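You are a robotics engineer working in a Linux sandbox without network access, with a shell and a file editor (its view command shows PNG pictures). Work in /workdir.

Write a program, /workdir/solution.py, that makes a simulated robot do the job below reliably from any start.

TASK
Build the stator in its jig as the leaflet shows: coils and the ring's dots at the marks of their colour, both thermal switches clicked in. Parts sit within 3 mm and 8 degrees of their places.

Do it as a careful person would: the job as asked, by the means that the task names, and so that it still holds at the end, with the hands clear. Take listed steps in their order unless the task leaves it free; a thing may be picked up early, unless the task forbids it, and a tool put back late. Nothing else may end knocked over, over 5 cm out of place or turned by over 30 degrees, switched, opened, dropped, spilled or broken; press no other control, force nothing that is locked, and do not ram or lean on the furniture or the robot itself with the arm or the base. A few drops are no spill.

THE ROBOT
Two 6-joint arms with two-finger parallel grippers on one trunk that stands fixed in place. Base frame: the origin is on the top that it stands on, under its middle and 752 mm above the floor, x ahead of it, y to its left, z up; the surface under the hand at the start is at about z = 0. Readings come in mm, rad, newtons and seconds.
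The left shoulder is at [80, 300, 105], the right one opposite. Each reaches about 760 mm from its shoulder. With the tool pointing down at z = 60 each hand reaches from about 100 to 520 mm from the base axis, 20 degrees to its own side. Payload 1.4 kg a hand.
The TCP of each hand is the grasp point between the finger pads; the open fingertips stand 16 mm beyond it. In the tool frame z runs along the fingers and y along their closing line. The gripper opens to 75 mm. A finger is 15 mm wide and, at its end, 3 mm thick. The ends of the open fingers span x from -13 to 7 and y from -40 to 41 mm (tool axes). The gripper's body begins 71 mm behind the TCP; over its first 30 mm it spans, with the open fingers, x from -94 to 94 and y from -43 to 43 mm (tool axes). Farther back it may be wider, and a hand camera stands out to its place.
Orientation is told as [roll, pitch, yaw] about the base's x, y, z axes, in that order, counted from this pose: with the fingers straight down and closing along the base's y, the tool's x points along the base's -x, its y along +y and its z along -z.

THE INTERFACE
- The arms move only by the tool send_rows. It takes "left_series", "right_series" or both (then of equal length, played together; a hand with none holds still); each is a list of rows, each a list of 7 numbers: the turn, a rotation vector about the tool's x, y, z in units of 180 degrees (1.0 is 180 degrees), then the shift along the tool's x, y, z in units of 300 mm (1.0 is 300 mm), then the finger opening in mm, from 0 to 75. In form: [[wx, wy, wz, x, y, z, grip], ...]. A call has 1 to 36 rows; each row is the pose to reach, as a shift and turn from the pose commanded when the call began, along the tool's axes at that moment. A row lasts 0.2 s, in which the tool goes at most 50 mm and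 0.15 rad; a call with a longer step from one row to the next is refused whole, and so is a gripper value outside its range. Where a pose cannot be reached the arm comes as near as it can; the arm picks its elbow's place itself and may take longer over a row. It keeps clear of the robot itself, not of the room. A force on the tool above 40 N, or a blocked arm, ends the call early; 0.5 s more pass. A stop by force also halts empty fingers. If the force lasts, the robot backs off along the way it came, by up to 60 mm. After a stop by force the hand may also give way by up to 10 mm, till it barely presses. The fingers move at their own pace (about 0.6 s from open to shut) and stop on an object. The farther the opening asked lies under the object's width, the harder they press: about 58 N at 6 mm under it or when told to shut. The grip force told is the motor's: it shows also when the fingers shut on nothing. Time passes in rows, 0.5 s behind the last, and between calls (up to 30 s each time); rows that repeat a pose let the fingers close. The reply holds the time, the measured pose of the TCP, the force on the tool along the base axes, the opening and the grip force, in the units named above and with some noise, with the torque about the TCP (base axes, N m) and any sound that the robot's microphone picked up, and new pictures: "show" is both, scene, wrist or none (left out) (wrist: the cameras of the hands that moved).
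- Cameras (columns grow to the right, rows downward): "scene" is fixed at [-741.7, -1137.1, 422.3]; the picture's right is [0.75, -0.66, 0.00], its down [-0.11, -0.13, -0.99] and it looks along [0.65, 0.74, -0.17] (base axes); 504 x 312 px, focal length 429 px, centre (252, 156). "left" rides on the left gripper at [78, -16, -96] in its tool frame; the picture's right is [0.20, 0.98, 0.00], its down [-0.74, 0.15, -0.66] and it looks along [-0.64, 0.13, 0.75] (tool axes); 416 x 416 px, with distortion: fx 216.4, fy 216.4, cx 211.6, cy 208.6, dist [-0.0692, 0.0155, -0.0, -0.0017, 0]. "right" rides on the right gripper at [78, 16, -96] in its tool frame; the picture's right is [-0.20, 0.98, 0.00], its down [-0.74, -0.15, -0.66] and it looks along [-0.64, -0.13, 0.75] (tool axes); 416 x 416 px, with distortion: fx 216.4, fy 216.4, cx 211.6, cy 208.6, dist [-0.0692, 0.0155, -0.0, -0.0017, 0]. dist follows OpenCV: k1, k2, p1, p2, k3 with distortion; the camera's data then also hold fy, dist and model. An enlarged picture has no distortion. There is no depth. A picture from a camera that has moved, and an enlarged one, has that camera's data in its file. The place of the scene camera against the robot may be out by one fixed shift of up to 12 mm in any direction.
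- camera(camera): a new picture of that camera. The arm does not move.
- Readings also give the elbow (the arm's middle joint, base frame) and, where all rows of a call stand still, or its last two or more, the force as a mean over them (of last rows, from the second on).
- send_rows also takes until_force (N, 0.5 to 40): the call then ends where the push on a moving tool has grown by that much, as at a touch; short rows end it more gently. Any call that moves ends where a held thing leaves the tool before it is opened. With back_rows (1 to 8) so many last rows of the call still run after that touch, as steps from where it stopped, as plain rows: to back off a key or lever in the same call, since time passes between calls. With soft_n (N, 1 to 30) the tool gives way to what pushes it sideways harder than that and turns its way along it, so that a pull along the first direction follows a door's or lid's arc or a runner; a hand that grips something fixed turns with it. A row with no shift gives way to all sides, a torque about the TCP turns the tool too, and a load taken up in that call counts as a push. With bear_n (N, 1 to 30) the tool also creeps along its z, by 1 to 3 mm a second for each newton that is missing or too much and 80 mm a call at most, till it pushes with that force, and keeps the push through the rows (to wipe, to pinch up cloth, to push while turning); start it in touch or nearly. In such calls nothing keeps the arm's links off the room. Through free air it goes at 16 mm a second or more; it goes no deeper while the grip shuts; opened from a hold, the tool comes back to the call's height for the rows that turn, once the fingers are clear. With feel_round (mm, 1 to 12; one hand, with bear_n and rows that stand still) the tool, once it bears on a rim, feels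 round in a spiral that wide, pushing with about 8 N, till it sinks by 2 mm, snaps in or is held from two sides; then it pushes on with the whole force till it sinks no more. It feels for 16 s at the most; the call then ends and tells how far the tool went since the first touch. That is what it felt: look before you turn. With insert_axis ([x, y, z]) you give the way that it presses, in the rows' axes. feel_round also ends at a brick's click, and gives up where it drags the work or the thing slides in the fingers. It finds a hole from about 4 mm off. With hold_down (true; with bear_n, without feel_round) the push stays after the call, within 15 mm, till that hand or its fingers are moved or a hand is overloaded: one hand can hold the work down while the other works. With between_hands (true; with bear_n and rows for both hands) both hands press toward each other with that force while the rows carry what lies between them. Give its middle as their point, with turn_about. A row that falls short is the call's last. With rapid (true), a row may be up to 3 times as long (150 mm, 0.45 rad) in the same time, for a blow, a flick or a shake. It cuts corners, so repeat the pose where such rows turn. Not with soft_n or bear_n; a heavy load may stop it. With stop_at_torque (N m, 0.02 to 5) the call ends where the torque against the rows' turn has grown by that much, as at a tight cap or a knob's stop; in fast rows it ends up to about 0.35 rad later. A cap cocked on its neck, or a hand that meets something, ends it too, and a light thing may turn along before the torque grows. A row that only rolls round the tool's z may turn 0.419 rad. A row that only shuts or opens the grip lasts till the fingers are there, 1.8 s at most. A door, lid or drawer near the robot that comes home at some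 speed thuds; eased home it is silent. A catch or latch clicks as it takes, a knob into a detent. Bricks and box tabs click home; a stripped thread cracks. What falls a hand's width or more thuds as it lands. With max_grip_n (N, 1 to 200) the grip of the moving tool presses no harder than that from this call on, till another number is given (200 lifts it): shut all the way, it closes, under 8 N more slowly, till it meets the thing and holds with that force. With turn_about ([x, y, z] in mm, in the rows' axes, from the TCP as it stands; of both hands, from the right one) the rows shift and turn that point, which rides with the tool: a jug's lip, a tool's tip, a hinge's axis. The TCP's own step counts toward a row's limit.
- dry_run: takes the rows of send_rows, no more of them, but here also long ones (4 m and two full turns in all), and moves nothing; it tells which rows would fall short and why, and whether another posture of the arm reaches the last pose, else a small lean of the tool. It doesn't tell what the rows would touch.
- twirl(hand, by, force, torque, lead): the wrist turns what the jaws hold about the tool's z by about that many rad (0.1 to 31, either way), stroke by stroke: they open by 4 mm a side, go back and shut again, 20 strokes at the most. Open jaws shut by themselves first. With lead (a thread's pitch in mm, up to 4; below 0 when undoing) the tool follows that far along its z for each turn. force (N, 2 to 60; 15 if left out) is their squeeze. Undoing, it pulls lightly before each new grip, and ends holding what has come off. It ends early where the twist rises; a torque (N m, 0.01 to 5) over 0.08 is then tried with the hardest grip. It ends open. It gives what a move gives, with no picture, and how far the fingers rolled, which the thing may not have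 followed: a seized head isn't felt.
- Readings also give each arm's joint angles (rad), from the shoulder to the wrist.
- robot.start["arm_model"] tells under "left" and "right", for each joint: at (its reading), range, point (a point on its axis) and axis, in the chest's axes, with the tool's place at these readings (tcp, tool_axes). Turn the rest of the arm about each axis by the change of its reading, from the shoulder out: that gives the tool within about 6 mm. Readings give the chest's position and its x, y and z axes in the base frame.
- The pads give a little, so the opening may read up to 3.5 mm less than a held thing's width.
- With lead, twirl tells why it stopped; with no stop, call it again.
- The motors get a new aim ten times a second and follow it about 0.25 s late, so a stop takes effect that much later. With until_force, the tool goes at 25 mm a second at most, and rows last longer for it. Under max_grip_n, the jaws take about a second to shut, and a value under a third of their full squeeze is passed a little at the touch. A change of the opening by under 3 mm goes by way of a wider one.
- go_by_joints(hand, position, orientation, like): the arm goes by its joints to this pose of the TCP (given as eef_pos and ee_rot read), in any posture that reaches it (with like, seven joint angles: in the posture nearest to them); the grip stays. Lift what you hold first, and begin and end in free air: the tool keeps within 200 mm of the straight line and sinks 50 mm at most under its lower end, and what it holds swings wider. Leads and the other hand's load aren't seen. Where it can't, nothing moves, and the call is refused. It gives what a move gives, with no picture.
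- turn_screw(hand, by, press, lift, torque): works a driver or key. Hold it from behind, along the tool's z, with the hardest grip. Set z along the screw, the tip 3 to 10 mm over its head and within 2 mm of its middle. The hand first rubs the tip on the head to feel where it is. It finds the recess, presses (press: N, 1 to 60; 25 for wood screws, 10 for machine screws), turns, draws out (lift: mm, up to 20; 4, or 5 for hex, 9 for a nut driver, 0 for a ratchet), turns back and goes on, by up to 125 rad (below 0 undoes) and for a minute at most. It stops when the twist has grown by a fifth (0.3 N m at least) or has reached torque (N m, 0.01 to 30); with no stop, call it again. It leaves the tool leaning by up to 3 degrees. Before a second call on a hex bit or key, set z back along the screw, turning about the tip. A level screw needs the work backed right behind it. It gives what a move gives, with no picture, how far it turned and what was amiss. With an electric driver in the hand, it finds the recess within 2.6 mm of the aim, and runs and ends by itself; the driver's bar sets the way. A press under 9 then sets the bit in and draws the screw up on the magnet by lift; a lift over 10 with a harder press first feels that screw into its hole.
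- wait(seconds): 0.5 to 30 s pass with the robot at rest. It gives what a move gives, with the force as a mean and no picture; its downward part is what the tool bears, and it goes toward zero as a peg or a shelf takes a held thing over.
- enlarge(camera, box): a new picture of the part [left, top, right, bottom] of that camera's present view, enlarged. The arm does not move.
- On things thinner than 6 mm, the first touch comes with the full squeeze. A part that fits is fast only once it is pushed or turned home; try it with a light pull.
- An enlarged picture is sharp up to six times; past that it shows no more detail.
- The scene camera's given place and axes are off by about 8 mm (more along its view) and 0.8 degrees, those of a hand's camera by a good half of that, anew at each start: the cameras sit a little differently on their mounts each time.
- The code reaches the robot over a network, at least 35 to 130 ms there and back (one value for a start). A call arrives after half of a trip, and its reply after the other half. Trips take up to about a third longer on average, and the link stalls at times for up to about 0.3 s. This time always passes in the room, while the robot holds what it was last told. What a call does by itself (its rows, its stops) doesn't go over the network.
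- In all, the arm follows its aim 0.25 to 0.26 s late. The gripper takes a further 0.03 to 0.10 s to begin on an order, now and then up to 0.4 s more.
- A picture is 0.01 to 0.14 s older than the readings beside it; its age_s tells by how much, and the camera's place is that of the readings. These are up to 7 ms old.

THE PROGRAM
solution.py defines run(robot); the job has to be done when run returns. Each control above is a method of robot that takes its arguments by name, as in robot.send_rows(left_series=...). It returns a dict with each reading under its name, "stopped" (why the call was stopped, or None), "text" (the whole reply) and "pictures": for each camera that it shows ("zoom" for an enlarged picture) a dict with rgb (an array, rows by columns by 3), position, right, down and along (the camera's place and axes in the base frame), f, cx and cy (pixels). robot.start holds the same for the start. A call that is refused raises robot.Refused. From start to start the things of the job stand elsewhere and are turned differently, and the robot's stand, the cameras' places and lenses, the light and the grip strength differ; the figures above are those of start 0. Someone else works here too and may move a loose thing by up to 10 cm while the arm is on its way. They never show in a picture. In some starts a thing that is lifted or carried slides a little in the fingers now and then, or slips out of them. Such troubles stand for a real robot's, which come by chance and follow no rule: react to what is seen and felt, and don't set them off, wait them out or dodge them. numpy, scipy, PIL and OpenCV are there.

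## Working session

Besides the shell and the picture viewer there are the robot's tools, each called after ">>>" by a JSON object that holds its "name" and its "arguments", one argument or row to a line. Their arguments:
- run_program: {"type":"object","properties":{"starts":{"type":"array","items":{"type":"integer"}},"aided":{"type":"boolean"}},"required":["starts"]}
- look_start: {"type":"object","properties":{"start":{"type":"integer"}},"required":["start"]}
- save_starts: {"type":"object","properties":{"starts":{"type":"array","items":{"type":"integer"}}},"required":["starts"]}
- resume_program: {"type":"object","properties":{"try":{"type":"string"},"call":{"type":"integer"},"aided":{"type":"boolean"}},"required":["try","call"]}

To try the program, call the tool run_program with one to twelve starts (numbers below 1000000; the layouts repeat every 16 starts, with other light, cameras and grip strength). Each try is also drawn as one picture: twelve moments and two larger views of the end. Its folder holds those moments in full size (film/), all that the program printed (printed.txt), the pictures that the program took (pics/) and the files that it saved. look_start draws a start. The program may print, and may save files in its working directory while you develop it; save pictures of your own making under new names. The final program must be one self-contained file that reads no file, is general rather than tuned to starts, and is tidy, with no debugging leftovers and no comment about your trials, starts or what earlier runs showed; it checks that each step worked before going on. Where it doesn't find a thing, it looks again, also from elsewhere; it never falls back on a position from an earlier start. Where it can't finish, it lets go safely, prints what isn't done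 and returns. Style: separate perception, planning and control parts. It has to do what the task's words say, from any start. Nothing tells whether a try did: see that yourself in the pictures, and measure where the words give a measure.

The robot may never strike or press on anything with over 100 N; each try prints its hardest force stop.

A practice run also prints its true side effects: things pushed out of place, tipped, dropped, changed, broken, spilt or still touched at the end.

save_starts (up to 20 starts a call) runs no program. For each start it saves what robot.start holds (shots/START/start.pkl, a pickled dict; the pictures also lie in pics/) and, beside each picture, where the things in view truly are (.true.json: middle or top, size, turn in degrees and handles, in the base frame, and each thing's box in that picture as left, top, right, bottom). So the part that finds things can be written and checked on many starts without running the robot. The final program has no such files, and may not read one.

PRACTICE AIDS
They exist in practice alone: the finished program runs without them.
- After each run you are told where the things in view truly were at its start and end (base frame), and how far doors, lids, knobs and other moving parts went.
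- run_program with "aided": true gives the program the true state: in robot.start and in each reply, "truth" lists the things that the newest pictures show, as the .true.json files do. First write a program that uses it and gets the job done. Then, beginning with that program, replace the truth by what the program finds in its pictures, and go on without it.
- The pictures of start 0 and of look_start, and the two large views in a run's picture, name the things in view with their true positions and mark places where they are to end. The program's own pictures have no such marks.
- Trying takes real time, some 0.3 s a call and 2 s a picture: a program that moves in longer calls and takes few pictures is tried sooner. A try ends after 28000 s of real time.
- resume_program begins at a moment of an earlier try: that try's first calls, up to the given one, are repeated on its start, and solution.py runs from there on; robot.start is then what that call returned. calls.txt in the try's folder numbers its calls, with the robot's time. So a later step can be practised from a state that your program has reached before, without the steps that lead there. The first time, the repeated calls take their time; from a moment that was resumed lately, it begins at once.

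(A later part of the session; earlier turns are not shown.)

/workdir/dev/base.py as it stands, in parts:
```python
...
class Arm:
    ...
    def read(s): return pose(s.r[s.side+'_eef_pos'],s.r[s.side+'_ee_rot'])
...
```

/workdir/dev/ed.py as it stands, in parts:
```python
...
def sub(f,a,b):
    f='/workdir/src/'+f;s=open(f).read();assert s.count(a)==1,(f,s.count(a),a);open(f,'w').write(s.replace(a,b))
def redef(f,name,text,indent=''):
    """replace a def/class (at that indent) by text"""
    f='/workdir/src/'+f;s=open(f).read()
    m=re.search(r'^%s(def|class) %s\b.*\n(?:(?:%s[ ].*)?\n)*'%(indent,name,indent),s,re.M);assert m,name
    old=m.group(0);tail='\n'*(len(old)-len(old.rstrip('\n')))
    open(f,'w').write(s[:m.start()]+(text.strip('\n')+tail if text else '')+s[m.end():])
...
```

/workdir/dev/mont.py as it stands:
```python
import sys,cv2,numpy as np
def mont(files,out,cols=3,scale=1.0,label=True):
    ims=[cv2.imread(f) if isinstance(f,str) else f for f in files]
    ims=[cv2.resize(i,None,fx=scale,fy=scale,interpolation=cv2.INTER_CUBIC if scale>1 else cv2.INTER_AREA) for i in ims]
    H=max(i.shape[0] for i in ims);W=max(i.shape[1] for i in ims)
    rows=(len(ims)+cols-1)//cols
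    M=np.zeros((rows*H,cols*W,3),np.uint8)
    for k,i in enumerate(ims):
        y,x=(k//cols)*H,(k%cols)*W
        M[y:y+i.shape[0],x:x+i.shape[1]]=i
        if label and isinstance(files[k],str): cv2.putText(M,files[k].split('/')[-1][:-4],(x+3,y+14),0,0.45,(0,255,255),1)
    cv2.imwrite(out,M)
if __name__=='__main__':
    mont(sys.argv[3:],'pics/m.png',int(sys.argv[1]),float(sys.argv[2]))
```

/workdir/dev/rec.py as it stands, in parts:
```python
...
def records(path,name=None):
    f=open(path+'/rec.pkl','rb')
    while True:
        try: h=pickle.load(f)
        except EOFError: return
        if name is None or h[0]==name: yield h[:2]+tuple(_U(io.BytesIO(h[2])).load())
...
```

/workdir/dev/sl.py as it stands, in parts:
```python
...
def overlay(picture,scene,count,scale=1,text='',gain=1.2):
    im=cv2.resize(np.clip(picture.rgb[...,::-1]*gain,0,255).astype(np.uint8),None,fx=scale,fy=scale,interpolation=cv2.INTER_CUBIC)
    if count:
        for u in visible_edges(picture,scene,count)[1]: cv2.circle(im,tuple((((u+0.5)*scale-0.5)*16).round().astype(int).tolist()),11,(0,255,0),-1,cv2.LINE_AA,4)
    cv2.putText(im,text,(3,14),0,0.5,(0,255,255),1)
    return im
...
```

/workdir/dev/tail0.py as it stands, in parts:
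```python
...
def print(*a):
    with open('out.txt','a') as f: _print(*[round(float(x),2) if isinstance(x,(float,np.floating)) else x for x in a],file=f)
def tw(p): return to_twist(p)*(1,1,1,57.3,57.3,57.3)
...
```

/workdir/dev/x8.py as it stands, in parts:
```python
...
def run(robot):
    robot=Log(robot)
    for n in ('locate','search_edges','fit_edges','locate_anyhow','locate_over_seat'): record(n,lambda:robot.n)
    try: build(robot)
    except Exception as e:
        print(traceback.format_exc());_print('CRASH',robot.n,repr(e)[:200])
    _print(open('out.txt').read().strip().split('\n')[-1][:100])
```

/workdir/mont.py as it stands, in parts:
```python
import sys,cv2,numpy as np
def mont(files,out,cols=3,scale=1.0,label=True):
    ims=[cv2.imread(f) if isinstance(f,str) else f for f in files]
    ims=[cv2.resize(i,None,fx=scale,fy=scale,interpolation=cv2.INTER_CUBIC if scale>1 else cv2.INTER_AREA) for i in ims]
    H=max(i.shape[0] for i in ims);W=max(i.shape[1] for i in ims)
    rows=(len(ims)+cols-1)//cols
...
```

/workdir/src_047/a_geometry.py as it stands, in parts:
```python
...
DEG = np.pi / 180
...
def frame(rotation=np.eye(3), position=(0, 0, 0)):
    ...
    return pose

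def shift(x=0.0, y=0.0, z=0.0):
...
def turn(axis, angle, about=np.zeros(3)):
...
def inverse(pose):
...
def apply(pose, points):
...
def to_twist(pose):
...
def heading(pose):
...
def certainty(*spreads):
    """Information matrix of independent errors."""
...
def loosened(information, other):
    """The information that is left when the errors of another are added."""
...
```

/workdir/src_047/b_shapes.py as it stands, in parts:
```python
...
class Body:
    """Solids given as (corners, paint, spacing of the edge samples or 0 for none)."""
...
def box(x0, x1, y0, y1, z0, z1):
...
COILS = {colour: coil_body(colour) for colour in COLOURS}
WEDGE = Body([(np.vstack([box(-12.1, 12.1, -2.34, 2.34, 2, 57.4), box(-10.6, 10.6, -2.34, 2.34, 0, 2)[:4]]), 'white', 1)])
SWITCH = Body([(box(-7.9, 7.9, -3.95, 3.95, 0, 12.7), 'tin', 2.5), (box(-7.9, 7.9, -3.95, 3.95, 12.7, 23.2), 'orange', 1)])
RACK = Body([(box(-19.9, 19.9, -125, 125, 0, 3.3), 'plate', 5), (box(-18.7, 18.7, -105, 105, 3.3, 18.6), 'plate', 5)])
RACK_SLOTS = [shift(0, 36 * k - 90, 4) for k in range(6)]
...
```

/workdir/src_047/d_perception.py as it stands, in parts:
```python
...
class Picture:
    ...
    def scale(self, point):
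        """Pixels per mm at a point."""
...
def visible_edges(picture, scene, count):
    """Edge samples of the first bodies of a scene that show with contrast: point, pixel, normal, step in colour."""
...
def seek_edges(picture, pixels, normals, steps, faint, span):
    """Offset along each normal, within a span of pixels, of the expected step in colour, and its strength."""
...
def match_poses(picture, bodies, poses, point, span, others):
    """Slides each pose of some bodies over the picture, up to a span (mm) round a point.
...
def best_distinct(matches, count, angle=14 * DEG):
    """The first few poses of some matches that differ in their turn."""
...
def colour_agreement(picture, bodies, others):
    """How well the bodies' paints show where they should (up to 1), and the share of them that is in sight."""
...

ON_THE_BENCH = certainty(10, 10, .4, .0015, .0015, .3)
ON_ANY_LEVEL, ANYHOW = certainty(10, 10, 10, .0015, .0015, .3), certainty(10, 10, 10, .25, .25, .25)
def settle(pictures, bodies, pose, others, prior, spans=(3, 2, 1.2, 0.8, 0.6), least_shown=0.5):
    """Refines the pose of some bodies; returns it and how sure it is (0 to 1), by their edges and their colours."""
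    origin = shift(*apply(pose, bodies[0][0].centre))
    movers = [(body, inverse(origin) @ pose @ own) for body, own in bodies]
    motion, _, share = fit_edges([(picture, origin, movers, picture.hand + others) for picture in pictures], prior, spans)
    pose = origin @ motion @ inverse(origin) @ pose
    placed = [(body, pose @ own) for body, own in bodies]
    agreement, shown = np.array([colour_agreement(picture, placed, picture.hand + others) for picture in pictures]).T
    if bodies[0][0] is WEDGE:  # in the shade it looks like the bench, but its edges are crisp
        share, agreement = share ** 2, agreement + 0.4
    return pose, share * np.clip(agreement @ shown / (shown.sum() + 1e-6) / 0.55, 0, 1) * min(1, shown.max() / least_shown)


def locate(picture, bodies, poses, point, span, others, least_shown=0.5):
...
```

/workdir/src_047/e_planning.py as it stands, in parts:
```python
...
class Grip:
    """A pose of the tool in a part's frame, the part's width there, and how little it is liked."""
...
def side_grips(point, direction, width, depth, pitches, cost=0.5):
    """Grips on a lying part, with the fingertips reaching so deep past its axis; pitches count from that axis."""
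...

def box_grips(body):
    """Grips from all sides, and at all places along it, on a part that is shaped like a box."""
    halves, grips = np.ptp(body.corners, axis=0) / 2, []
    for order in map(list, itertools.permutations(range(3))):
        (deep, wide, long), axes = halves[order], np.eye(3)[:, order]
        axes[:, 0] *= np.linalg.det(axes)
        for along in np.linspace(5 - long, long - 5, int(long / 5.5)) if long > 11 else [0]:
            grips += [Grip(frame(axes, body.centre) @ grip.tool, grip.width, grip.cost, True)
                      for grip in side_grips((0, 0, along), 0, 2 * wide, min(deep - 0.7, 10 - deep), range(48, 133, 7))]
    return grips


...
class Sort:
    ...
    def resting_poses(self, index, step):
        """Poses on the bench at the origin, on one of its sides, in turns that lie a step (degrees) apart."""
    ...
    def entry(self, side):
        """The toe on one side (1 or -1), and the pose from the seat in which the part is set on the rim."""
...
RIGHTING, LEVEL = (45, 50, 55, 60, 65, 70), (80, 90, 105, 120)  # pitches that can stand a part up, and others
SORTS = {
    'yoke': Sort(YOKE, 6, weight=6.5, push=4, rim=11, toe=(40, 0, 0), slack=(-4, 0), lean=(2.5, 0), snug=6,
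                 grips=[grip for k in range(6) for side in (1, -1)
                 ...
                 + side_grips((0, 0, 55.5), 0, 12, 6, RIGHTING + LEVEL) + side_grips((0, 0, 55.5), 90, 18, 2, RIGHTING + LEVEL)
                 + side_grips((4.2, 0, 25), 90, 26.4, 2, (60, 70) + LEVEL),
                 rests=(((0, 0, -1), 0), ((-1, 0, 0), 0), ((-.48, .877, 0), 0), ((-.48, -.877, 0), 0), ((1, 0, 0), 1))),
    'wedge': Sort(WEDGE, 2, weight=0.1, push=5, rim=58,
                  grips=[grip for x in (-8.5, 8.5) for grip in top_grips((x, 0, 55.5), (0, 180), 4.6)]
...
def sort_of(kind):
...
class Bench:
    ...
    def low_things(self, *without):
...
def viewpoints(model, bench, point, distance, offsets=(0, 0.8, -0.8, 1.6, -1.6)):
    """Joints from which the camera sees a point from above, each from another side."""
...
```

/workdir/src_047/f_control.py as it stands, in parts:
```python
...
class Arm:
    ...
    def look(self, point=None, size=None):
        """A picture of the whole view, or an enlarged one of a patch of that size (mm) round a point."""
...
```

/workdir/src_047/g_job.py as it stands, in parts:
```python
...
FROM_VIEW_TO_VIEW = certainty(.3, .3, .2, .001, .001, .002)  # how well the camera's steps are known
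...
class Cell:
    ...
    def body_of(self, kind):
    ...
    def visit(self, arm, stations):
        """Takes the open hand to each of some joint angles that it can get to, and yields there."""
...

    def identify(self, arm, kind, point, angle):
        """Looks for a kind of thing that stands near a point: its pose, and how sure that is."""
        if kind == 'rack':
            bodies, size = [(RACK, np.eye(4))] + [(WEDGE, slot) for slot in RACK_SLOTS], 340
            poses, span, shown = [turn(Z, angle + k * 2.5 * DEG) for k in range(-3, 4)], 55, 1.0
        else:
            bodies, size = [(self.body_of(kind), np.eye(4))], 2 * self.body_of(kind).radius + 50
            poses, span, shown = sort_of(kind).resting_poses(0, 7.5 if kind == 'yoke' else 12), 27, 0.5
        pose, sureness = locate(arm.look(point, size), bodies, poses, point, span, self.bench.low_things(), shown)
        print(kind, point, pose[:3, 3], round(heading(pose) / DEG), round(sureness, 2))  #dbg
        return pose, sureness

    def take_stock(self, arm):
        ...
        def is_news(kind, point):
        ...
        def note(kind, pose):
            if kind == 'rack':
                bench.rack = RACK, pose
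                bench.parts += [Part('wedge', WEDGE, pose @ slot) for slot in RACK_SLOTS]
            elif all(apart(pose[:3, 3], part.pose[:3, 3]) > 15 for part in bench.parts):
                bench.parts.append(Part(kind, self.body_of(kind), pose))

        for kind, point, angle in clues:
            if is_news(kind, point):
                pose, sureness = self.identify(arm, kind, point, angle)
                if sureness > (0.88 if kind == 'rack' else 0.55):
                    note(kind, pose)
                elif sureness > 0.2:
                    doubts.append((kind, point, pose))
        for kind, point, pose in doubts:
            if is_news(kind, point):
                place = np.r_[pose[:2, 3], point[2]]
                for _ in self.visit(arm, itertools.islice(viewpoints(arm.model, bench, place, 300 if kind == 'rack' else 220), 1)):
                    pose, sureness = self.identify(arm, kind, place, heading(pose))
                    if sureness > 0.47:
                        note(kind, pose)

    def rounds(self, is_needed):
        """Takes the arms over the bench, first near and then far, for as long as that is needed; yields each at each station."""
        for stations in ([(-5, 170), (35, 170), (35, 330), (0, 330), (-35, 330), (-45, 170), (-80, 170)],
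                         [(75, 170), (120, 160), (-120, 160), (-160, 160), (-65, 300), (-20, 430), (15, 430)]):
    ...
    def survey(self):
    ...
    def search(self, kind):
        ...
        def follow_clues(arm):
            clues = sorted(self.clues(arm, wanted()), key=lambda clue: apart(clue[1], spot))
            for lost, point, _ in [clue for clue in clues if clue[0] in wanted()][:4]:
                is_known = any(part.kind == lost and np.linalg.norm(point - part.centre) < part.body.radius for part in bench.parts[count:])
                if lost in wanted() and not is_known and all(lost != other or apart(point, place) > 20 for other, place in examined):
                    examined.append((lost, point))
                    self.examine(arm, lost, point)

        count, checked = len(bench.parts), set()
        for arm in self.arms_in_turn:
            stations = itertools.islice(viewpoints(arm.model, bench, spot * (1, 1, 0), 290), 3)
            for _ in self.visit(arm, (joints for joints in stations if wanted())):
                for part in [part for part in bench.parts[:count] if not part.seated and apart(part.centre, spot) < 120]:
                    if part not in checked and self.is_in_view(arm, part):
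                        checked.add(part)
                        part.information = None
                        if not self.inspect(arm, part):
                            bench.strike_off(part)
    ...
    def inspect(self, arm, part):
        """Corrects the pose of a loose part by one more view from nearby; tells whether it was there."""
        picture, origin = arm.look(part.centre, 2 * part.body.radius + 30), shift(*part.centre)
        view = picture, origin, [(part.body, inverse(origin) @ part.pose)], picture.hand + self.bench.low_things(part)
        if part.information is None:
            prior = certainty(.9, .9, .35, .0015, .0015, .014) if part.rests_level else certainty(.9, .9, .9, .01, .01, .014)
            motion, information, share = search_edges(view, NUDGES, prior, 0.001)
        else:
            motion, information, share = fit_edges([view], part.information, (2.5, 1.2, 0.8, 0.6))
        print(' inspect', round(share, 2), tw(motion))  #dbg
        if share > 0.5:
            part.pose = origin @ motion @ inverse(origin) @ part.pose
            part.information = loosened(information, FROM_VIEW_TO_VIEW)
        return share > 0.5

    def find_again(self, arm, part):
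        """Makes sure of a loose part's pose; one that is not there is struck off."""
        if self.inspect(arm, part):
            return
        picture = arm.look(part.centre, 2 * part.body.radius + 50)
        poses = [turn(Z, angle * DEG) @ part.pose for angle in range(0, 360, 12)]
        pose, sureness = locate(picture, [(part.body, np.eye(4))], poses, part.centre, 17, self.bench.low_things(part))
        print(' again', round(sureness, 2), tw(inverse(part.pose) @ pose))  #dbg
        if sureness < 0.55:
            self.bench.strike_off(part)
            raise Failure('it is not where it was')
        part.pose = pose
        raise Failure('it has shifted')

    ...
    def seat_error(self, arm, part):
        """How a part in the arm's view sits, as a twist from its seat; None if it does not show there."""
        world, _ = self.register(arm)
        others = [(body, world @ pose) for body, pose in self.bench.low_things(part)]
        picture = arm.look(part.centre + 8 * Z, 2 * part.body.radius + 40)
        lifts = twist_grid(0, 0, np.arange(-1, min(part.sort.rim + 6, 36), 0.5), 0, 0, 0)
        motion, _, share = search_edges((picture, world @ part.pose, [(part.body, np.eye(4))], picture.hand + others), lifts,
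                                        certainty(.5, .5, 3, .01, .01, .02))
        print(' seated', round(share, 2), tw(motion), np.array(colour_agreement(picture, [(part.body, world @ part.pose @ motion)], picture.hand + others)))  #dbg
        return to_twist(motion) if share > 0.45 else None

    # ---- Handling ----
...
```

View /workdir/pics/m.png

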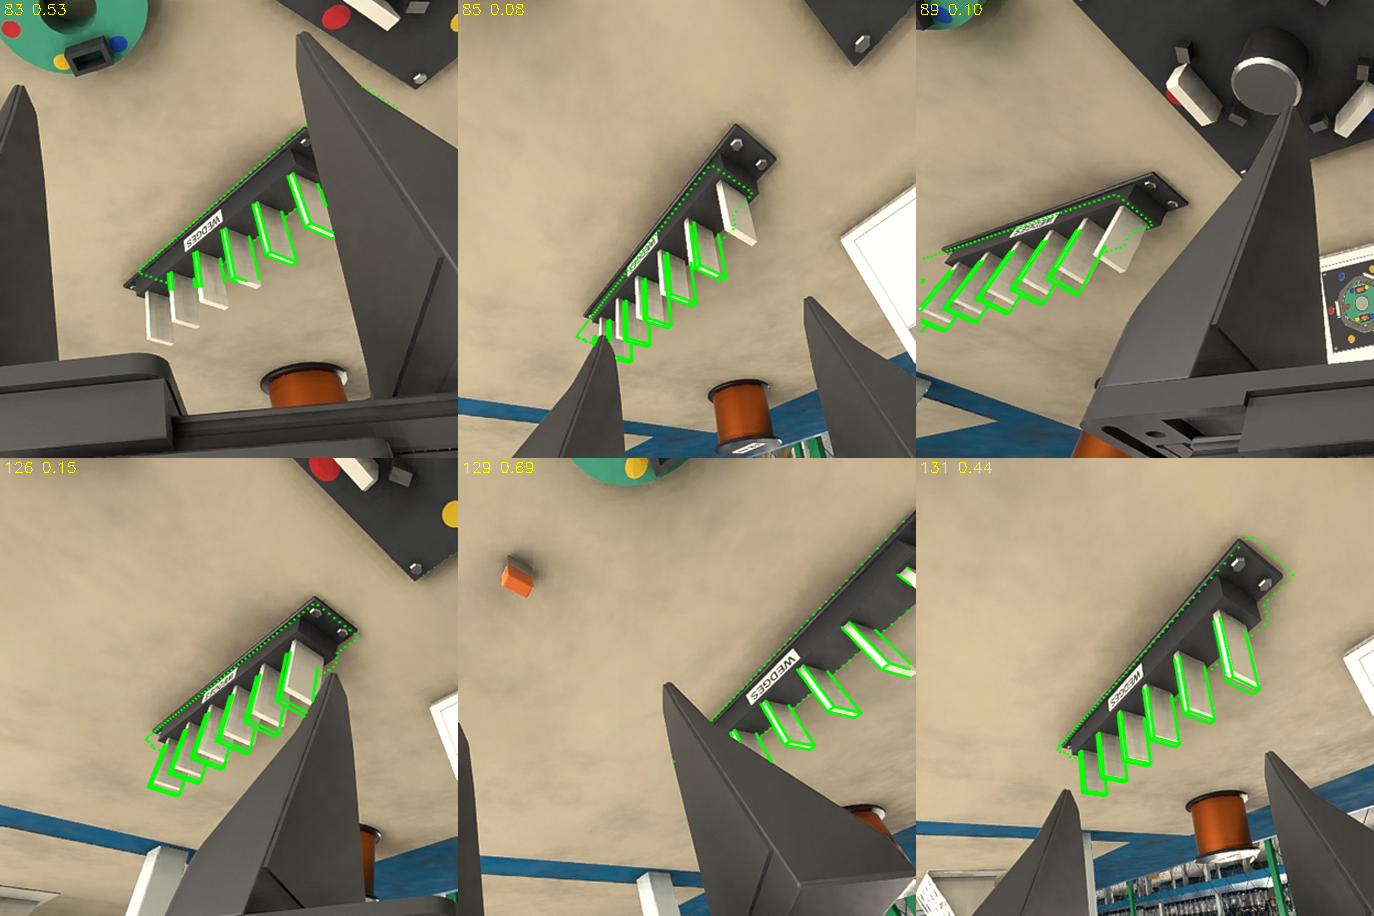

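```bash
cd /workdir && cat > dev/t33.py <<'EOF'
exec(open('/workdir/dev/sl.py').read())
def locate_rack(picture, point, angle, others):
    bare, poses = [(RACK, np.eye(4))], [turn(Z, angle + k * 2.5 * DEG) for k in range(-3, 4)]
    for span in (55, 25):
        pose = match_poses(picture, bare, poses, point, span, picture.hand + others)[0][1]
        point = apply(pose, RACK.centre)
    starts = [settle([picture], bare, pose @ shift(y=step), others, ON_THE_BENCH, (12, 8, 5, 3))[0] for step in (-18, 0, 18)]
    return max((settle([picture], bare + [(WEDGE, slot) for slot in RACK_SLOTS], start, others, ON_THE_BENCH, (2,1.2,.8,.6), least_shown=1) for start in starts), key=lambda entry: entry[1])
for d in sorted(glob.glob('/workdir/runs/04[12379]_*'))[int(sys.argv[1])::2]:
  if not os.path.exists(d+'/rec.pkl'): continue
  for name,n,a,k,r in records(d,'locate'):
    if a[1][0][0] is RACK:
        t=time.time();p,s=locate_rack(a[0],a[3],heading(a[2][3]),a[5])
        print(d[14:],n,r[0][:2,3].round(),'%.2f'%r[1],'->',p[:2,3].round(),round(heading(p)/DEG),'%.2f'%s,'%.1fs'%(time.time()-t),flush=True)
EOF
(python3 dev/t33.py 0 > /tmp/a.txt & python3 dev/t33.py 1 > /tmp/b.txt; wait); sort /tmp/a.txt /tmp/b.txt
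```

```text
041_start11 67 [ 409. -211.] 0.15 -> [ 410. -207.] 1 0.15 0.3s
041_start11 78 [ 409. -214.] 0.92 -> [ 409. -208.] 1 0.25 0.3s
041_start12 67 [ 406. -283.] 0.60 -> [ 408. -324.] 0 0.21 0.4s
041_start12 72 [ 408. -319.] 0.96 -> [ 408. -324.] 0 0.21 0.3s
041_start14 81 [  71. -418.] 0.05 -> [  77. -359.] 175 0.06 0.2s
041_start14 87 [ 655. -289.] 0.47 -> [ 646. -283.] 46 0.12 0.4s
041_start14 89 [ 651. -288.] 0.78 -> [ 651. -288.] 46 0.79 0.3s
041_start6 67 [ 405. -319.] 0.74 -> [ 407. -325.] 0 0.22 0.3s
041_start6 70 [ 405. -319.] 0.94 -> [ 406. -324.] 0 0.22 0.3s
041_start9 67 [ 401. -322.] 0.69 -> [ 403. -329.] 0 0.26 0.3s
041_start9 72 [ 401. -322.] 0.91 -> [ 402. -328.] 0 0.28 0.3s
042_start14 81 [  72. -414.] 0.07 -> [  73. -272.] 1 0.07 0.2s
042_start14 87 [ 655. -289.] 0.50 -> [ 646. -284.] 46 0.13 0.4s
042_start14 89 [ 655. -292.] 0.30 -> [ 651. -289.] 46 0.82 0.3s
042_start14 93 [ 684. -317.] 0.35 -> [ 654. -291.] 45 0.55 0.3s
042_start14 96 [ 651. -291.] 0.89 -> [ 626. -266.] 46 0.67 0.3s
042_start15 67 [ 405. -218.] 0.13 -> [ 406. -215.] 0 0.21 0.3s
042_start15 73 [ 406. -216.] 0.14 -> [ 407. -219.] -1 0.16 0.2s
042_start15 78 [ 405. -222.] 0.92 -> [ 405. -217.] 0 0.26 0.3s
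042_start6 67 [ 405. -319.] 0.75 -> [ 407. -326.] 0 0.23 0.3s
042_start6 70 [ 406. -319.] 0.93 -> [ 407. -325.] 0 0.23 0.3s
042_start7 67 [ 396. -219.] 0.13 -> [ 397. -214.] -1 0.12 0.3s
042_start7 73 [ 392. -216.] 0.12 -> [ 395. -222.] 0 0.37 0.2s
042_start7 78 [ 396. -222.] 0.90 -> [ 396. -217.] 0 0.23 0.4s
042_start8 67 [ 391. -317.] 0.70 -> [ 393. -323.] 0 0.20 0.3s
042_start8 72 [ 392. -317.] 0.93 -> [ 392. -322.] 1 0.24 0.4s
043_start101 73 [ 384. -172.] 0.81 -> [ 384. -167.] 0 0.28 0.3s
043_start101 75 [ 384. -172.] 0.92 -> [ 384. -172.] 0 0.94 0.4s
043_start109 67 [ 389. -213.] 0.17 -> [ 389. -211.] 0 0.13 0.3s
043_start109 76 [ 388. -216.] 0.94 -> [ 388. -211.] 1 0.24 0.3s
043_start96 67 [ 395. -228.] 0.21 -> [ 396. -224.] -2 0.20 0.3s
043_start96 72 [ 394. -232.] 0.93 -> [ 395. -226.] -1 0.18 0.4s
043_start99 67 [ 392. -303.] 0.68 -> [ 394. -273.] 0 0.17 0.3s
043_start99 72 [ 391. -268.] 0.91 -> [ 391. -273.] 0 0.17 0.3s
047_start200 67 [ 391. -281.] 0.73 -> [ 393. -322.] 0 0.17 0.3s
047_start200 72 [ 390. -317.] 0.89 -> [ 391. -324.] 0 0.14 0.3s
047_start201 67 [ 400. -322.] 0.74 -> [ 400. -322.] 0 0.75 0.4s
047_start201 72 [ 399. -322.] 0.92 -> [ 401. -330.] 0 0.17 0.3s
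047_start202 67 [ 399. -216.] 0.12 -> [ 400. -213.] 0 0.10 0.3s
047_start202 73 [ 399. -216.] 0.13 -> [ 400. -215.] 1 0.14 0.2s
047_start202 78 [ 400. -221.] 0.91 -> [ 400. -213.] 0 0.18 0.3s
047_start203 67 [ 409. -211.] 0.12 -> [ 411. -207.] 1 0.17 0.3s
047_start203 72 [ 409. -208.] 0.15 -> [ 410. -208.] 2 0.16 0.2s
047_start203 78 [ 410. -215.] 0.91 -> [ 410. -209.] 1 0.26 0.3s
047_start204 67 [ 407. -283.] 0.64 -> [ 409. -325.] 0 0.24 0.3s
047_start204 72 [ 409. -320.] 0.94 -> [ 410. -326.] 0 0.26 0.3s
047_start205 67 [ 385. -214.] 0.16 -> [ 386. -210.] 0 0.13 0.3s
047_start205 77 [ 386. -218.] 0.87 -> [ 386. -213.] 1 0.19 0.3s
047_start205 80 [ 386. -219.] 0.89 -> [ 387. -224.] 0 0.14 0.4s
047_start206 111 [  46. -439.] 0.11 -> [  37. -528.] 9 0.21 0.3s
047_start206 123 [ 53. 378.] 0.20 -> [ 39. 328.] 2 0.10 0.3s
047_start206 126 [ 663. -293.] 0.15 -> [ 651. -287.] 46 0.55 0.3s
047_start206 129 [ 650. -285.] 0.69 -> [ 625. -260.] 46 0.65 0.2s
047_start206 131 [ 655. -287.] 0.44 -> [ 656. -289.] 46 0.32 0.3s
047_start206 83 [ 625. -259.] 0.53 -> [ 656. -287.] 46 0.21 0.3s
047_start206 85 [ 682. -306.] 0.08 -> [ 651. -287.] 46 0.64 0.3s
047_start206 89 [ 693. -315.] 0.10 -> [ 654. -285.] 46 0.40 0.3s
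047_start207 67 [ 406. -223.] 0.60 -> [ 406. -215.] -1 0.11 0.4s
047_start207 72 [ 406. -223.] 0.94 -> [ 408. -217.] -1 0.18 0.3s
047_start208 67 [ 395. -232.] 0.62 -> [ 396. -224.] -2 0.12 0.3s
047_start208 72 [ 394. -231.] 0.93 -> [ 394. -226.] -2 0.21 0.3s
047_start209 67 [ 343. -325.] 0.79 -> [ 344. -330.] -1 0.19 0.3s
047_start209 71 [ 343. -325.] 0.94 -> [ 343. -330.] -1 0.23 0.3s
047_start210 67 [ 393. -215.] 0.67 -> [ 394. -208.] 1 0.13 0.3s
047_start210 71 [ 392. -215.] 0.90 -> [ 392. -208.] 1 0.16 0.3s
047_start211 67 [ 391. -268.] 0.73 -> [ 391. -268.] 0 0.73 0.4s
047_start211 72 [ 391. -267.] 0.93 -> [ 391. -267.] 0 0.93 0.3s
```

```bash
cd /workdir && cat > dev/t34.py <<'EOF'
exec(open('/workdir/dev/sl.py').read())
V=[]
for d in sorted(glob.glob('/workdir/runs/04[27]_*')):
  for name,n,a,k,r in records(d,'locate'):
    if a[1][0][0] is RACK and r[1]>0.88: V.append((a[0],r[0],a[5]))
def score(body):
    out=[]
    for q,pose,others in V:
        scene=[(body,pose)]+[(WEDGE,pose@s) for s in RACK_SLOTS]+q.hand
        P,u,n,s,f=visible_edges(q,scene,1);sc=q.scale(P.mean(0));off,g=seek_edges(q,u,n,s,f,2.5)
        out.append(np.mean((g>2.5)*np.exp(-off**2/2)))
    return np.mean(out)
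def mk(p): return Body([(box(-p[0],p[0],-p[1],p[1],0,p[2]),'plate',3),(box(-p[3],p[3],-p[4],p[4],p[2],p[5]),'plate',3)])
p=np.array([19.9,125,3.3,18.7,105,18.6]);print(score(mk(p)))
for it in range(2):
  for i,steps in enumerate([np.arange(-2,2.1,.5),np.arange(-9,3,1.),np.arange(-1,1.1,.5),np.arange(-2,2.1,.5),np.arange(-7,7,1.),np.arange(-3,3.1,1)]):
    sc=[score(mk(p+np.eye(6)[i]*s*(1 if it==0 else .5))) for s in steps];p[i]+=steps[np.argmax(sc)]*(1 if it==0 else .5)
    print(i,p,np.round(sc,2))
mont([overlay(q,[(mk(p),pose)]+[(WEDGE,pose@s) for s in RACK_SLOTS]+q.hand,1,1.5,'',1.6) for q,pose,o in V[:2]+V[6:8]],'/workdir/pics/m.png',2,1)
EOF
python3 dev/t34.py
```

```text
0.6745339531158833
0 [ 19.9 125.    3.3  18.7 105.   18.6] [0.48 0.51 0.58 0.66 0.67 0.6  0.47 0.35 0.27]
1 [ 19.9 118.    3.3  18.7 105.   18.6] [0.69 0.75 0.76 0.7  0.67 0.71 0.73 0.71 0.68 0.67 0.68 0.68]
2 [ 19.9 118.    2.3  18.7 105.   18.6] [0.78 0.77 0.76 0.75 0.73]
3 [ 19.9 118.    2.3  17.7 105.   18.6] [0.76 0.81 0.84 0.83 0.78 0.73 0.69 0.68 0.65]
4 [ 19.9 118.    2.3  17.7 100.   18.6] [0.85 0.85 0.85 0.85 0.84 0.85 0.84 0.84 0.84 0.84 0.83 0.83 0.83 0.81]
5 [ 19.9 118.    2.3  17.7 100.   18.6] [0.72 0.76 0.82 0.85 0.83 0.78 0.72]
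0 [ 19.65 118.     2.3   17.7  100.    18.6 ] [0.74 0.79 0.83 0.85 0.85 0.82 0.76 0.69 0.61]
1 [ 19.65 118.     2.3   17.7  100.    18.6 ] [0.78 0.78 0.78 0.77 0.77 0.77 0.78 0.81 0.84 0.85 0.84 0.81]
2 [ 19.65 118.     2.3   17.7  100.    18.6 ] [0.83 0.84 0.85 0.85 0.84]
3 [ 19.65 118.     2.3   17.7  100.    18.6 ] [0.77 0.8  0.83 0.85 0.85 0.85 0.84 0.82 0.79]
4 [ 19.65 118.     2.3   17.7  100.    18.6 ] [0.85 0.85 0.85 0.85 0.85 0.85 0.85 0.85 0.85 0.85 0.85 0.85 0.85 0.85]
5 [ 19.65 118.     2.3   17.7  100.    18.6 ] [0.79 0.82 0.84 0.85 0.85 0.84 0.81]
```

View /workdir/pics/m.png

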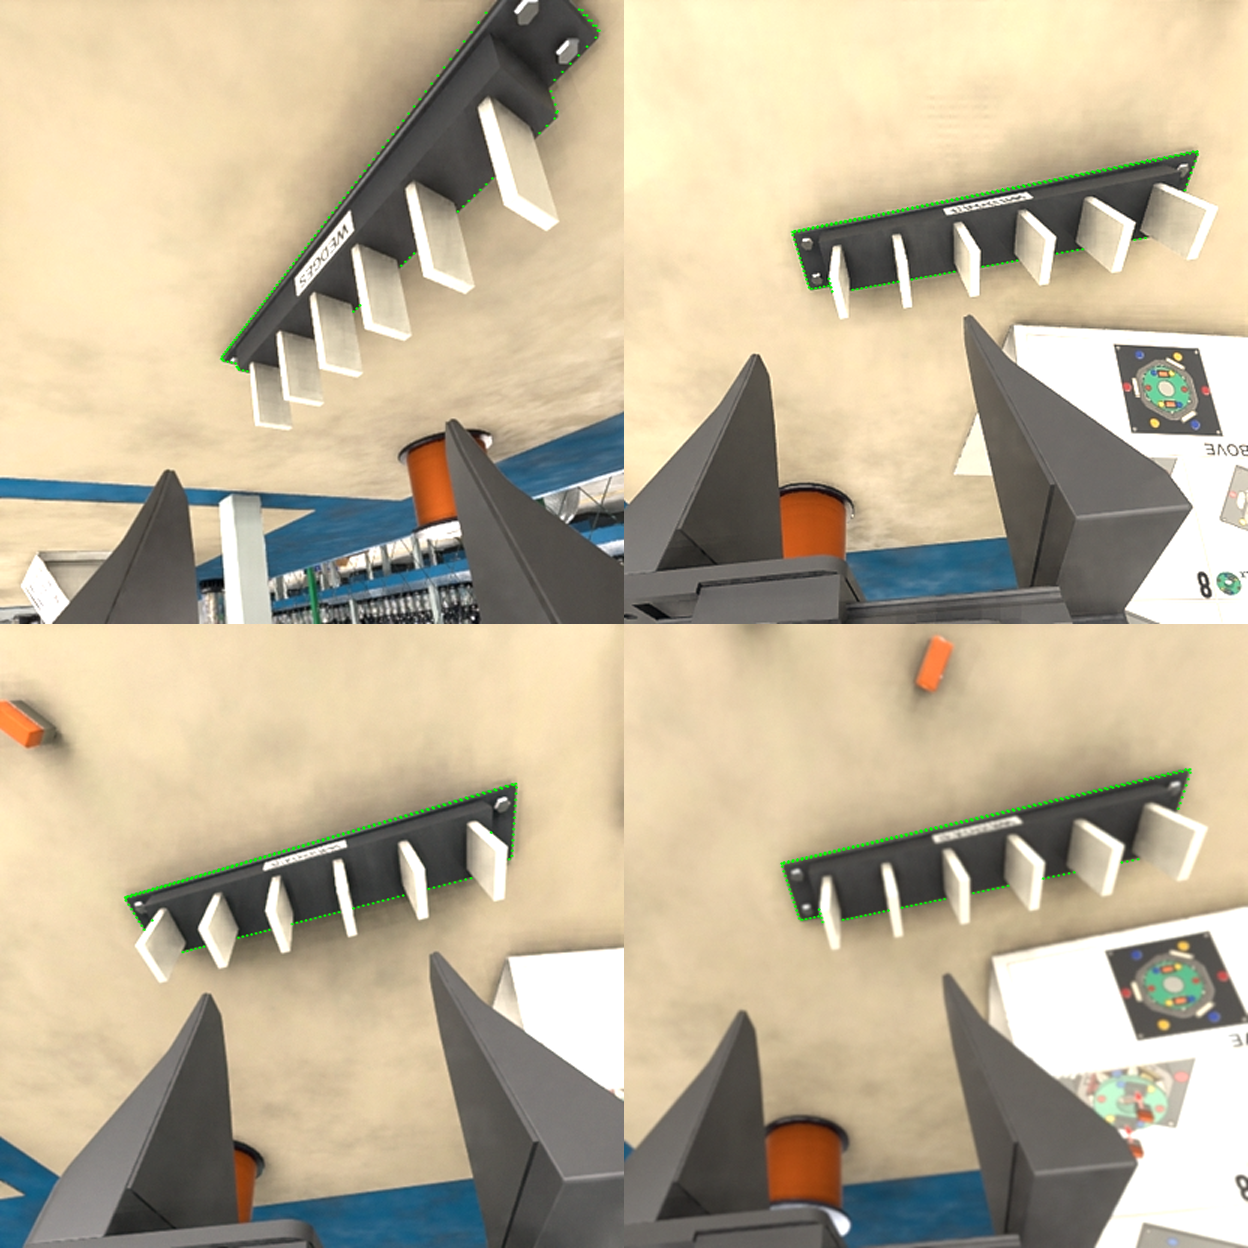

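```bash
cd /workdir/dev && cat > do.py <<'EOF'
from ed import *
sub('b_shapes.py', "(box(-19.9, 19.9, -125, 125, 0, 3.3), 'plate', 5), (box(-18.7, 18.7, -105, 105, 3.3, 18.6), 'plate', 5)", "(box(-19.7, 19.7, -118, 118, 0, 2.5), 'plate', 3), (box(-17.8, 17.8, -102, 102, 2.5, 18.6), 'plate', 3)")
EOF
python3 do.py; cd ..; (python3 dev/t33.py 0 > /tmp/a.txt & python3 dev/t33.py 1 > /tmp/b.txt; wait); sort /tmp/a.txt /tmp/b.txt
```

```text
041_start11 67 [ 409. -211.] 0.15 -> [ 409. -215.] 1 0.59 0.3s
041_start11 78 [ 409. -214.] 0.92 -> [ 409. -214.] 1 0.93 0.3s
041_start12 67 [ 406. -283.] 0.60 -> [ 407. -319.] 0 0.65 0.4s
041_start12 72 [ 408. -319.] 0.96 -> [ 408. -319.] 0 0.98 0.3s
041_start14 81 [  71. -418.] 0.05 -> [  77. -356.] 176 0.06 0.2s
041_start14 87 [ 655. -289.] 0.47 -> [ 651. -288.] 46 0.74 0.3s
041_start14 89 [ 651. -288.] 0.78 -> [ 651. -288.] 46 0.91 0.3s
041_start6 67 [ 405. -319.] 0.74 -> [ 405. -319.] 0 0.75 0.4s
041_start6 70 [ 405. -319.] 0.94 -> [ 405. -319.] 0 0.96 0.3s
041_start9 67 [ 401. -322.] 0.69 -> [ 401. -322.] 0 0.72 0.3s
041_start9 72 [ 401. -322.] 0.91 -> [ 401. -322.] 0 0.94 0.3s
042_start14 81 [  72. -414.] 0.07 -> [  74. -280.] 1 0.05 0.2s
042_start14 87 [ 655. -289.] 0.50 -> [ 651. -289.] 46 0.77 0.4s
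042_start14 89 [ 655. -292.] 0.30 -> [ 651. -289.] 46 0.95 0.3s
042_start14 93 [ 684. -317.] 0.35 -> [ 652. -289.] 46 0.85 0.3s
042_start14 96 [ 651. -291.] 0.89 -> [ 651. -291.] 46 0.90 0.3s
042_start15 67 [ 405. -218.] 0.13 -> [ 405. -222.] 0 0.62 0.3s
042_start15 73 [ 406. -216.] 0.14 -> [ 406. -222.] 0 0.37 0.2s
042_start15 78 [ 405. -222.] 0.92 -> [ 405. -222.] 0 0.94 0.3s
042_start6 67 [ 405. -319.] 0.75 -> [ 405. -319.] 0 0.76 0.3s
042_start6 70 [ 406. -319.] 0.93 -> [ 406. -319.] 0 0.95 0.3s
042_start7 67 [ 396. -219.] 0.13 -> [ 396. -222.] -1 0.54 0.3s
042_start7 73 [ 392. -216.] 0.12 -> [ 395. -222.] 0 0.38 0.2s
042_start7 78 [ 396. -222.] 0.90 -> [ 396. -222.] -1 0.94 0.3s
042_start8 67 [ 391. -317.] 0.70 -> [ 391. -327.] 0 0.23 0.3s
042_start8 72 [ 392. -317.] 0.93 -> [ 392. -317.] 1 0.96 0.3s
043_start101 73 [ 384. -172.] 0.81 -> [ 384. -172.] 0 0.85 0.2s
043_start101 75 [ 384. -172.] 0.92 -> [ 384. -172.] 0 0.96 0.3s
043_start109 67 [ 389. -213.] 0.17 -> [ 388. -218.] 0 0.66 0.3s
043_start109 76 [ 388. -216.] 0.94 -> [ 388. -216.] 1 0.95 0.3s
043_start96 67 [ 395. -228.] 0.21 -> [ 395. -231.] -2 0.68 0.3s
043_start96 72 [ 394. -232.] 0.93 -> [ 394. -232.] -2 0.93 0.3s
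043_start99 67 [ 392. -303.] 0.68 -> [ 392. -267.] 0 0.69 0.4s
043_start99 72 [ 391. -268.] 0.91 -> [ 391. -268.] 0 0.94 0.3s
047_start200 67 [ 391. -281.] 0.73 -> [ 392. -327.] 1 0.17 0.3s
047_start200 72 [ 390. -317.] 0.89 -> [ 390. -318.] 1 0.92 0.3s
047_start201 67 [ 400. -322.] 0.74 -> [ 400. -322.] 0 0.76 0.4s
047_start201 72 [ 399. -322.] 0.92 -> [ 399. -322.] 0 0.94 0.3s
047_start202 67 [ 399. -216.] 0.12 -> [ 401. -221.] 0 0.63 0.3s
047_start202 73 [ 399. -216.] 0.13 -> [ 400. -220.] 0 0.43 0.2s
047_start202 78 [ 400. -221.] 0.91 -> [ 400. -221.] 0 0.95 0.3s
047_start203 67 [ 409. -211.] 0.12 -> [ 409. -215.] 1 0.57 0.3s
047_start203 72 [ 409. -208.] 0.15 -> [ 410. -213.] 1 0.37 0.2s
047_start203 78 [ 410. -215.] 0.91 -> [ 410. -215.] 1 0.92 0.3s
047_start204 67 [ 407. -283.] 0.64 -> [ 407. -319.] 0 0.68 0.3s
047_start204 72 [ 409. -320.] 0.94 -> [ 409. -320.] 0 0.95 0.3s
047_start205 67 [ 385. -214.] 0.16 -> [ 386. -218.] 0 0.58 0.3s
047_start205 77 [ 386. -218.] 0.87 -> [ 386. -218.] 0 0.90 0.3s
047_start205 80 [ 386. -219.] 0.89 -> [ 386. -219.] 0 0.93 0.3s
047_start206 111 [  46. -439.] 0.11 -> [  34. -506.] 7 0.20 0.3s
047_start206 123 [ 53. 378.] 0.20 -> [ 39. 320.] 2 0.15 0.3s
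047_start206 126 [ 663. -293.] 0.15 -> [ 651. -287.] 46 0.63 0.4s
047_start206 129 [ 650. -285.] 0.69 -> [ 632. -267.] 46 0.14 0.3s
047_start206 131 [ 655. -287.] 0.44 -> [ 650. -287.] 46 0.78 0.3s
047_start206 83 [ 625. -259.] 0.53 -> [ 650. -284.] 46 0.71 0.4s
047_start206 85 [ 682. -306.] 0.08 -> [ 650. -287.] 46 0.75 0.3s
047_start206 89 [ 693. -315.] 0.10 -> [ 650. -283.] 46 0.65 0.4s
047_start207 67 [ 406. -223.] 0.60 -> [ 406. -223.] -1 0.61 0.3s
047_start207 72 [ 406. -223.] 0.94 -> [ 406. -223.] -1 0.97 0.3s
047_start208 67 [ 395. -232.] 0.62 -> [ 395. -232.] -2 0.65 0.3s
047_start208 72 [ 394. -231.] 0.93 -> [ 394. -231.] -2 0.98 0.3s
047_start209 67 [ 343. -325.] 0.79 -> [ 343. -325.] -1 0.81 0.3s
047_start209 71 [ 343. -325.] 0.94 -> [ 343. -325.] -1 0.95 0.3s
047_start210 67 [ 393. -215.] 0.67 -> [ 393. -215.] 1 0.67 0.3s
047_start210 71 [ 392. -215.] 0.90 -> [ 392. -215.] 1 0.94 0.3s
047_start211 67 [ 391. -268.] 0.73 -> [ 391. -268.] 0 0.76 0.4s
047_start211 72 [ 391. -267.] 0.93 -> [ 391. -267.] 0 0.94 0.3s
```

```bash
cd /workdir/dev && cat > do.py <<'EOF'
from ed import *
sub('d_perception.py', '''ON_THE_BENCH = certainty(''', '''def has_other_colour(pictures, body, pose, others):
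    """Whether a body is a coil, and the pictures show one of another colour in its place."""
    def agreement(coil):
        return sum(np.prod(colour_agreement(picture, [(coil, pose)], picture.hand + others)) for picture in pictures)

    return body in COILS.values() and max(map(agreement, COILS.values())) > agreement(body) + 0.02


ON_THE_BENCH = certainty(''')
sub('d_perception.py', '''        share, agreement = share ** 2, agreement + 0.4
''', '''        share, agreement = share ** 2, agreement + 0.4
    if share > 0.3 and has_other_colour(pictures, bodies[0][0], pose, others):
        return pose, 0.0
''')
redef('d_perception.py', 'locate', '''
def locate(picture, body, poses, point, span, others):
    """The pose, among some on the bench, in which a body shows near a point, and how sure that is."""
    bodies = [(body, np.eye(4))]
    poses = best_distinct(match_poses(picture, bodies, poses, point, span, picture.hand + others), 4)
    return max((settle([picture], bodies, pose, others, ON_THE_BENCH) for pose in poses), key=lambda entry: entry[1])


def locate_rack(picture, point, angle, others):
    """Like locate for the full rack; its outline is fitted first, since one wedge is easily taken for the next."""
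    bare, poses = [(RACK, np.eye(4))], [turn(Z, angle + k * 2.5 * DEG) for k in range(-3, 4)]
    for span in (55, 25):
        pose = match_poses(picture, bare, poses, point, span, picture.hand + others)[0][1]
        point = apply(pose, RACK.centre)
    starts = [settle([picture], bare, pose @ shift(y=step), others, ON_THE_BENCH, (12, 8, 5, 3))[0] for step in range(-30, 31, 10)]
    full = bare + [(WEDGE, slot) for slot in RACK_SLOTS]
    return max((settle([picture], full, start, others, ON_THE_BENCH, least_shown=1) for start in starts), key=lambda entry: entry[1])
''')
redef('g_job.py', 'identify', '''
    def identify(self, arm, kind, point, angle):
        """Looks for a kind of thing that stands near a point: its pose, and how sure that is."""
        if kind == 'rack':
            pose, sureness = locate_rack(arm.look(point, 340), point, angle, self.bench.low_things())
        else:
            body, poses = self.body_of(kind), sort_of(kind).resting_poses(0, 7.5 if kind == 'yoke' else 12)
            pose, sureness = locate(arm.look(point, 2 * body.radius + 50), body, poses, point, 27, self.bench.low_things())
        print(kind, point, pose[:3, 3], round(heading(pose) / DEG), round(sureness, 2))  #dbg
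        return pose, sureness
''', '    ')
sub('g_job.py', "locate(picture, [(part.body, np.eye(4))], poses, part.centre, 17,", "locate(picture, part.body, poses, part.centre, 17,")
sub('g_job.py', """            if is_news(kind, point):
                place = np.r_[pose[:2, 3], point[2]]
                for _ in self.visit(arm, itertools.islice(viewpoints(arm.model, bench, place, 300 if kind == 'rack' else 220), 1)):
                    pose, sureness = self.identify(arm, kind, place, heading(pose))
                    if sureness > 0.47:
                        note(kind, pose)
""", """            place = np.r_[pose[:2, 3], point[2]]
            stations = itertools.islice(viewpoints(arm.model, bench, place, 300 if kind == 'rack' else 220), 2)
            for _ in self.visit(arm, (joints for joints in stations if is_news(kind, point))):
                pose, sureness = self.identify(arm, kind, place, heading(pose))
                if sureness > 0.5:
                    note(kind, pose)
                if not 0.3 < sureness <= 0.5:
                    break
""")
sub('g_job.py', """        count, checked = len(bench.parts), set()
""", """        if kind == 'wedge' and bench.rack is None:
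            self.survey()
            return bench.rack is not None
        count, checked = len(bench.parts), set()
""")
sub('g_job.py', """        print(' inspect', round(share, 2), tw(motion))  #dbg
        if share > 0.5:
            part.pose = origin @ motion @ inverse(origin) @ part.pose
            part.information = loosened(information, FROM_VIEW_TO_VIEW)
        return share > 0.5
""", """        print(' inspect', round(share, 2), tw(motion))  #dbg
        pose = origin @ motion @ inverse(origin) @ part.pose
        if share <= 0.5 or has_other_colour([picture], part.body, pose, self.bench.low_things(part)):
            return False
        part.pose, part.information = pose, loosened(information, FROM_VIEW_TO_VIEW)
        return True
""")
sub('g_job.py', """        return to_twist(motion) if share > 0.45 else None
""", """        if share > 0.45 and not has_other_colour([picture], part.body, world @ part.pose @ motion, others):
            return to_twist(motion)
        return None
""")
redef('e_planning.py', 'box_grips', '''
def flank_grips(point, across, closing, width, depth, step=7, cost=0.5):
    """Like side_grips at many pitches, for fingers that come from either end of one axis and close along another."""
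    pose = frame(np.c_[across, closing, np.cross(across, closing)], point)
    return [Grip(pose @ grip.tool, width, cost, True) for grip in side_grips((0, 0, 0), 0, width, depth, range(48, 133, step))]


def box_grips(body):
    """Grips from all sides, and at all places along it, on a part that is shaped like a box."""
    halves, grips = np.ptp(body.corners, axis=0) / 2, []
    for order in map(list, itertools.permutations(range(3))):
        (deep, wide, long), (across, closing, along) = halves[order], np.eye(3)[order]
        for step in np.linspace(5 - long, long - 5, int(long / 5.5)) if long > 11 else [0]:
            grips += flank_grips(body.centre + step * along, across, closing, 2 * wide, min(deep - 0.7, 10 - deep))
    return grips
''')
sub('e_planning.py', """                 + side_grips((4.2, 0, 25), 90, 26.4, 2, (60, 70) + LEVEL),
""", """                 + side_grips((4.2, 0, 25), 90, 26.4, 2, (60, 70) + LEVEL)
                 + [grip for flank in COIL_FLANKS for grip in flank_grips(*flank, step=14, cost=4)],
""")
sub('e_planning.py', """SORTS = {
""", """COIL_FLANKS = [((14.3, 0, 23), X, Y, 12.4, 2.3), ((14.3, 0, 23), X, Z, 27.7, 2.3),  # the dovetail
               ((10.4, 0, 23), X, Y, 36.4, 6), ((5, 11, 23), Y, Z, 46, 3.5), ((5, -11, 23), Y, Z, 46, 3.5)]  # the winding
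SORTS = {
""")
EOF
python3 do.py; cd ..; sed -i "s/'locate','search_edges'/'locate','locate_rack','search_edges'/" dev/x8.py; (python3 dev/mc.py coil 400 0 > /tmp/a.txt 2>&1 & python3 dev/mc.py coil 100 1 full > /tmp/b.txt 2>&1; wait); cat /tmp/a.txt /tmp/b.txt
```

```text
Still running in the background as job /tmp/bash_jobs.1000/c8721d45fb22 (pid 11623).
```

```bash
cat /tmp/a.txt /tmp/b.txt; ps aux | grep mc.py | head
```

```text
NONE 4 rest 4 [ -1. 247.  13.] axis -80 from shoulders [81, 550] gap 30
NONE 4 rest 4 [ 17. 221.  13.] axis 36 from shoulders [90, 523] gap 30
NONE 3 rest 0 [122. 272.  32.] axis 0 from shoulders [68, 575] gap 30
coil 0 {'usual': 90, 'NONE': 1, 'rescue': 1}
coil 1 {'usual': 73}
coil 2 {'usual': 89}
coil 3 {'usual': 58}
coil 4 {'usual': 86, 'NONE': 2}
35 s
agent    11654  0.0  0.0   4320  2660 ?        S    03:31   0:00 grep mc.py
```

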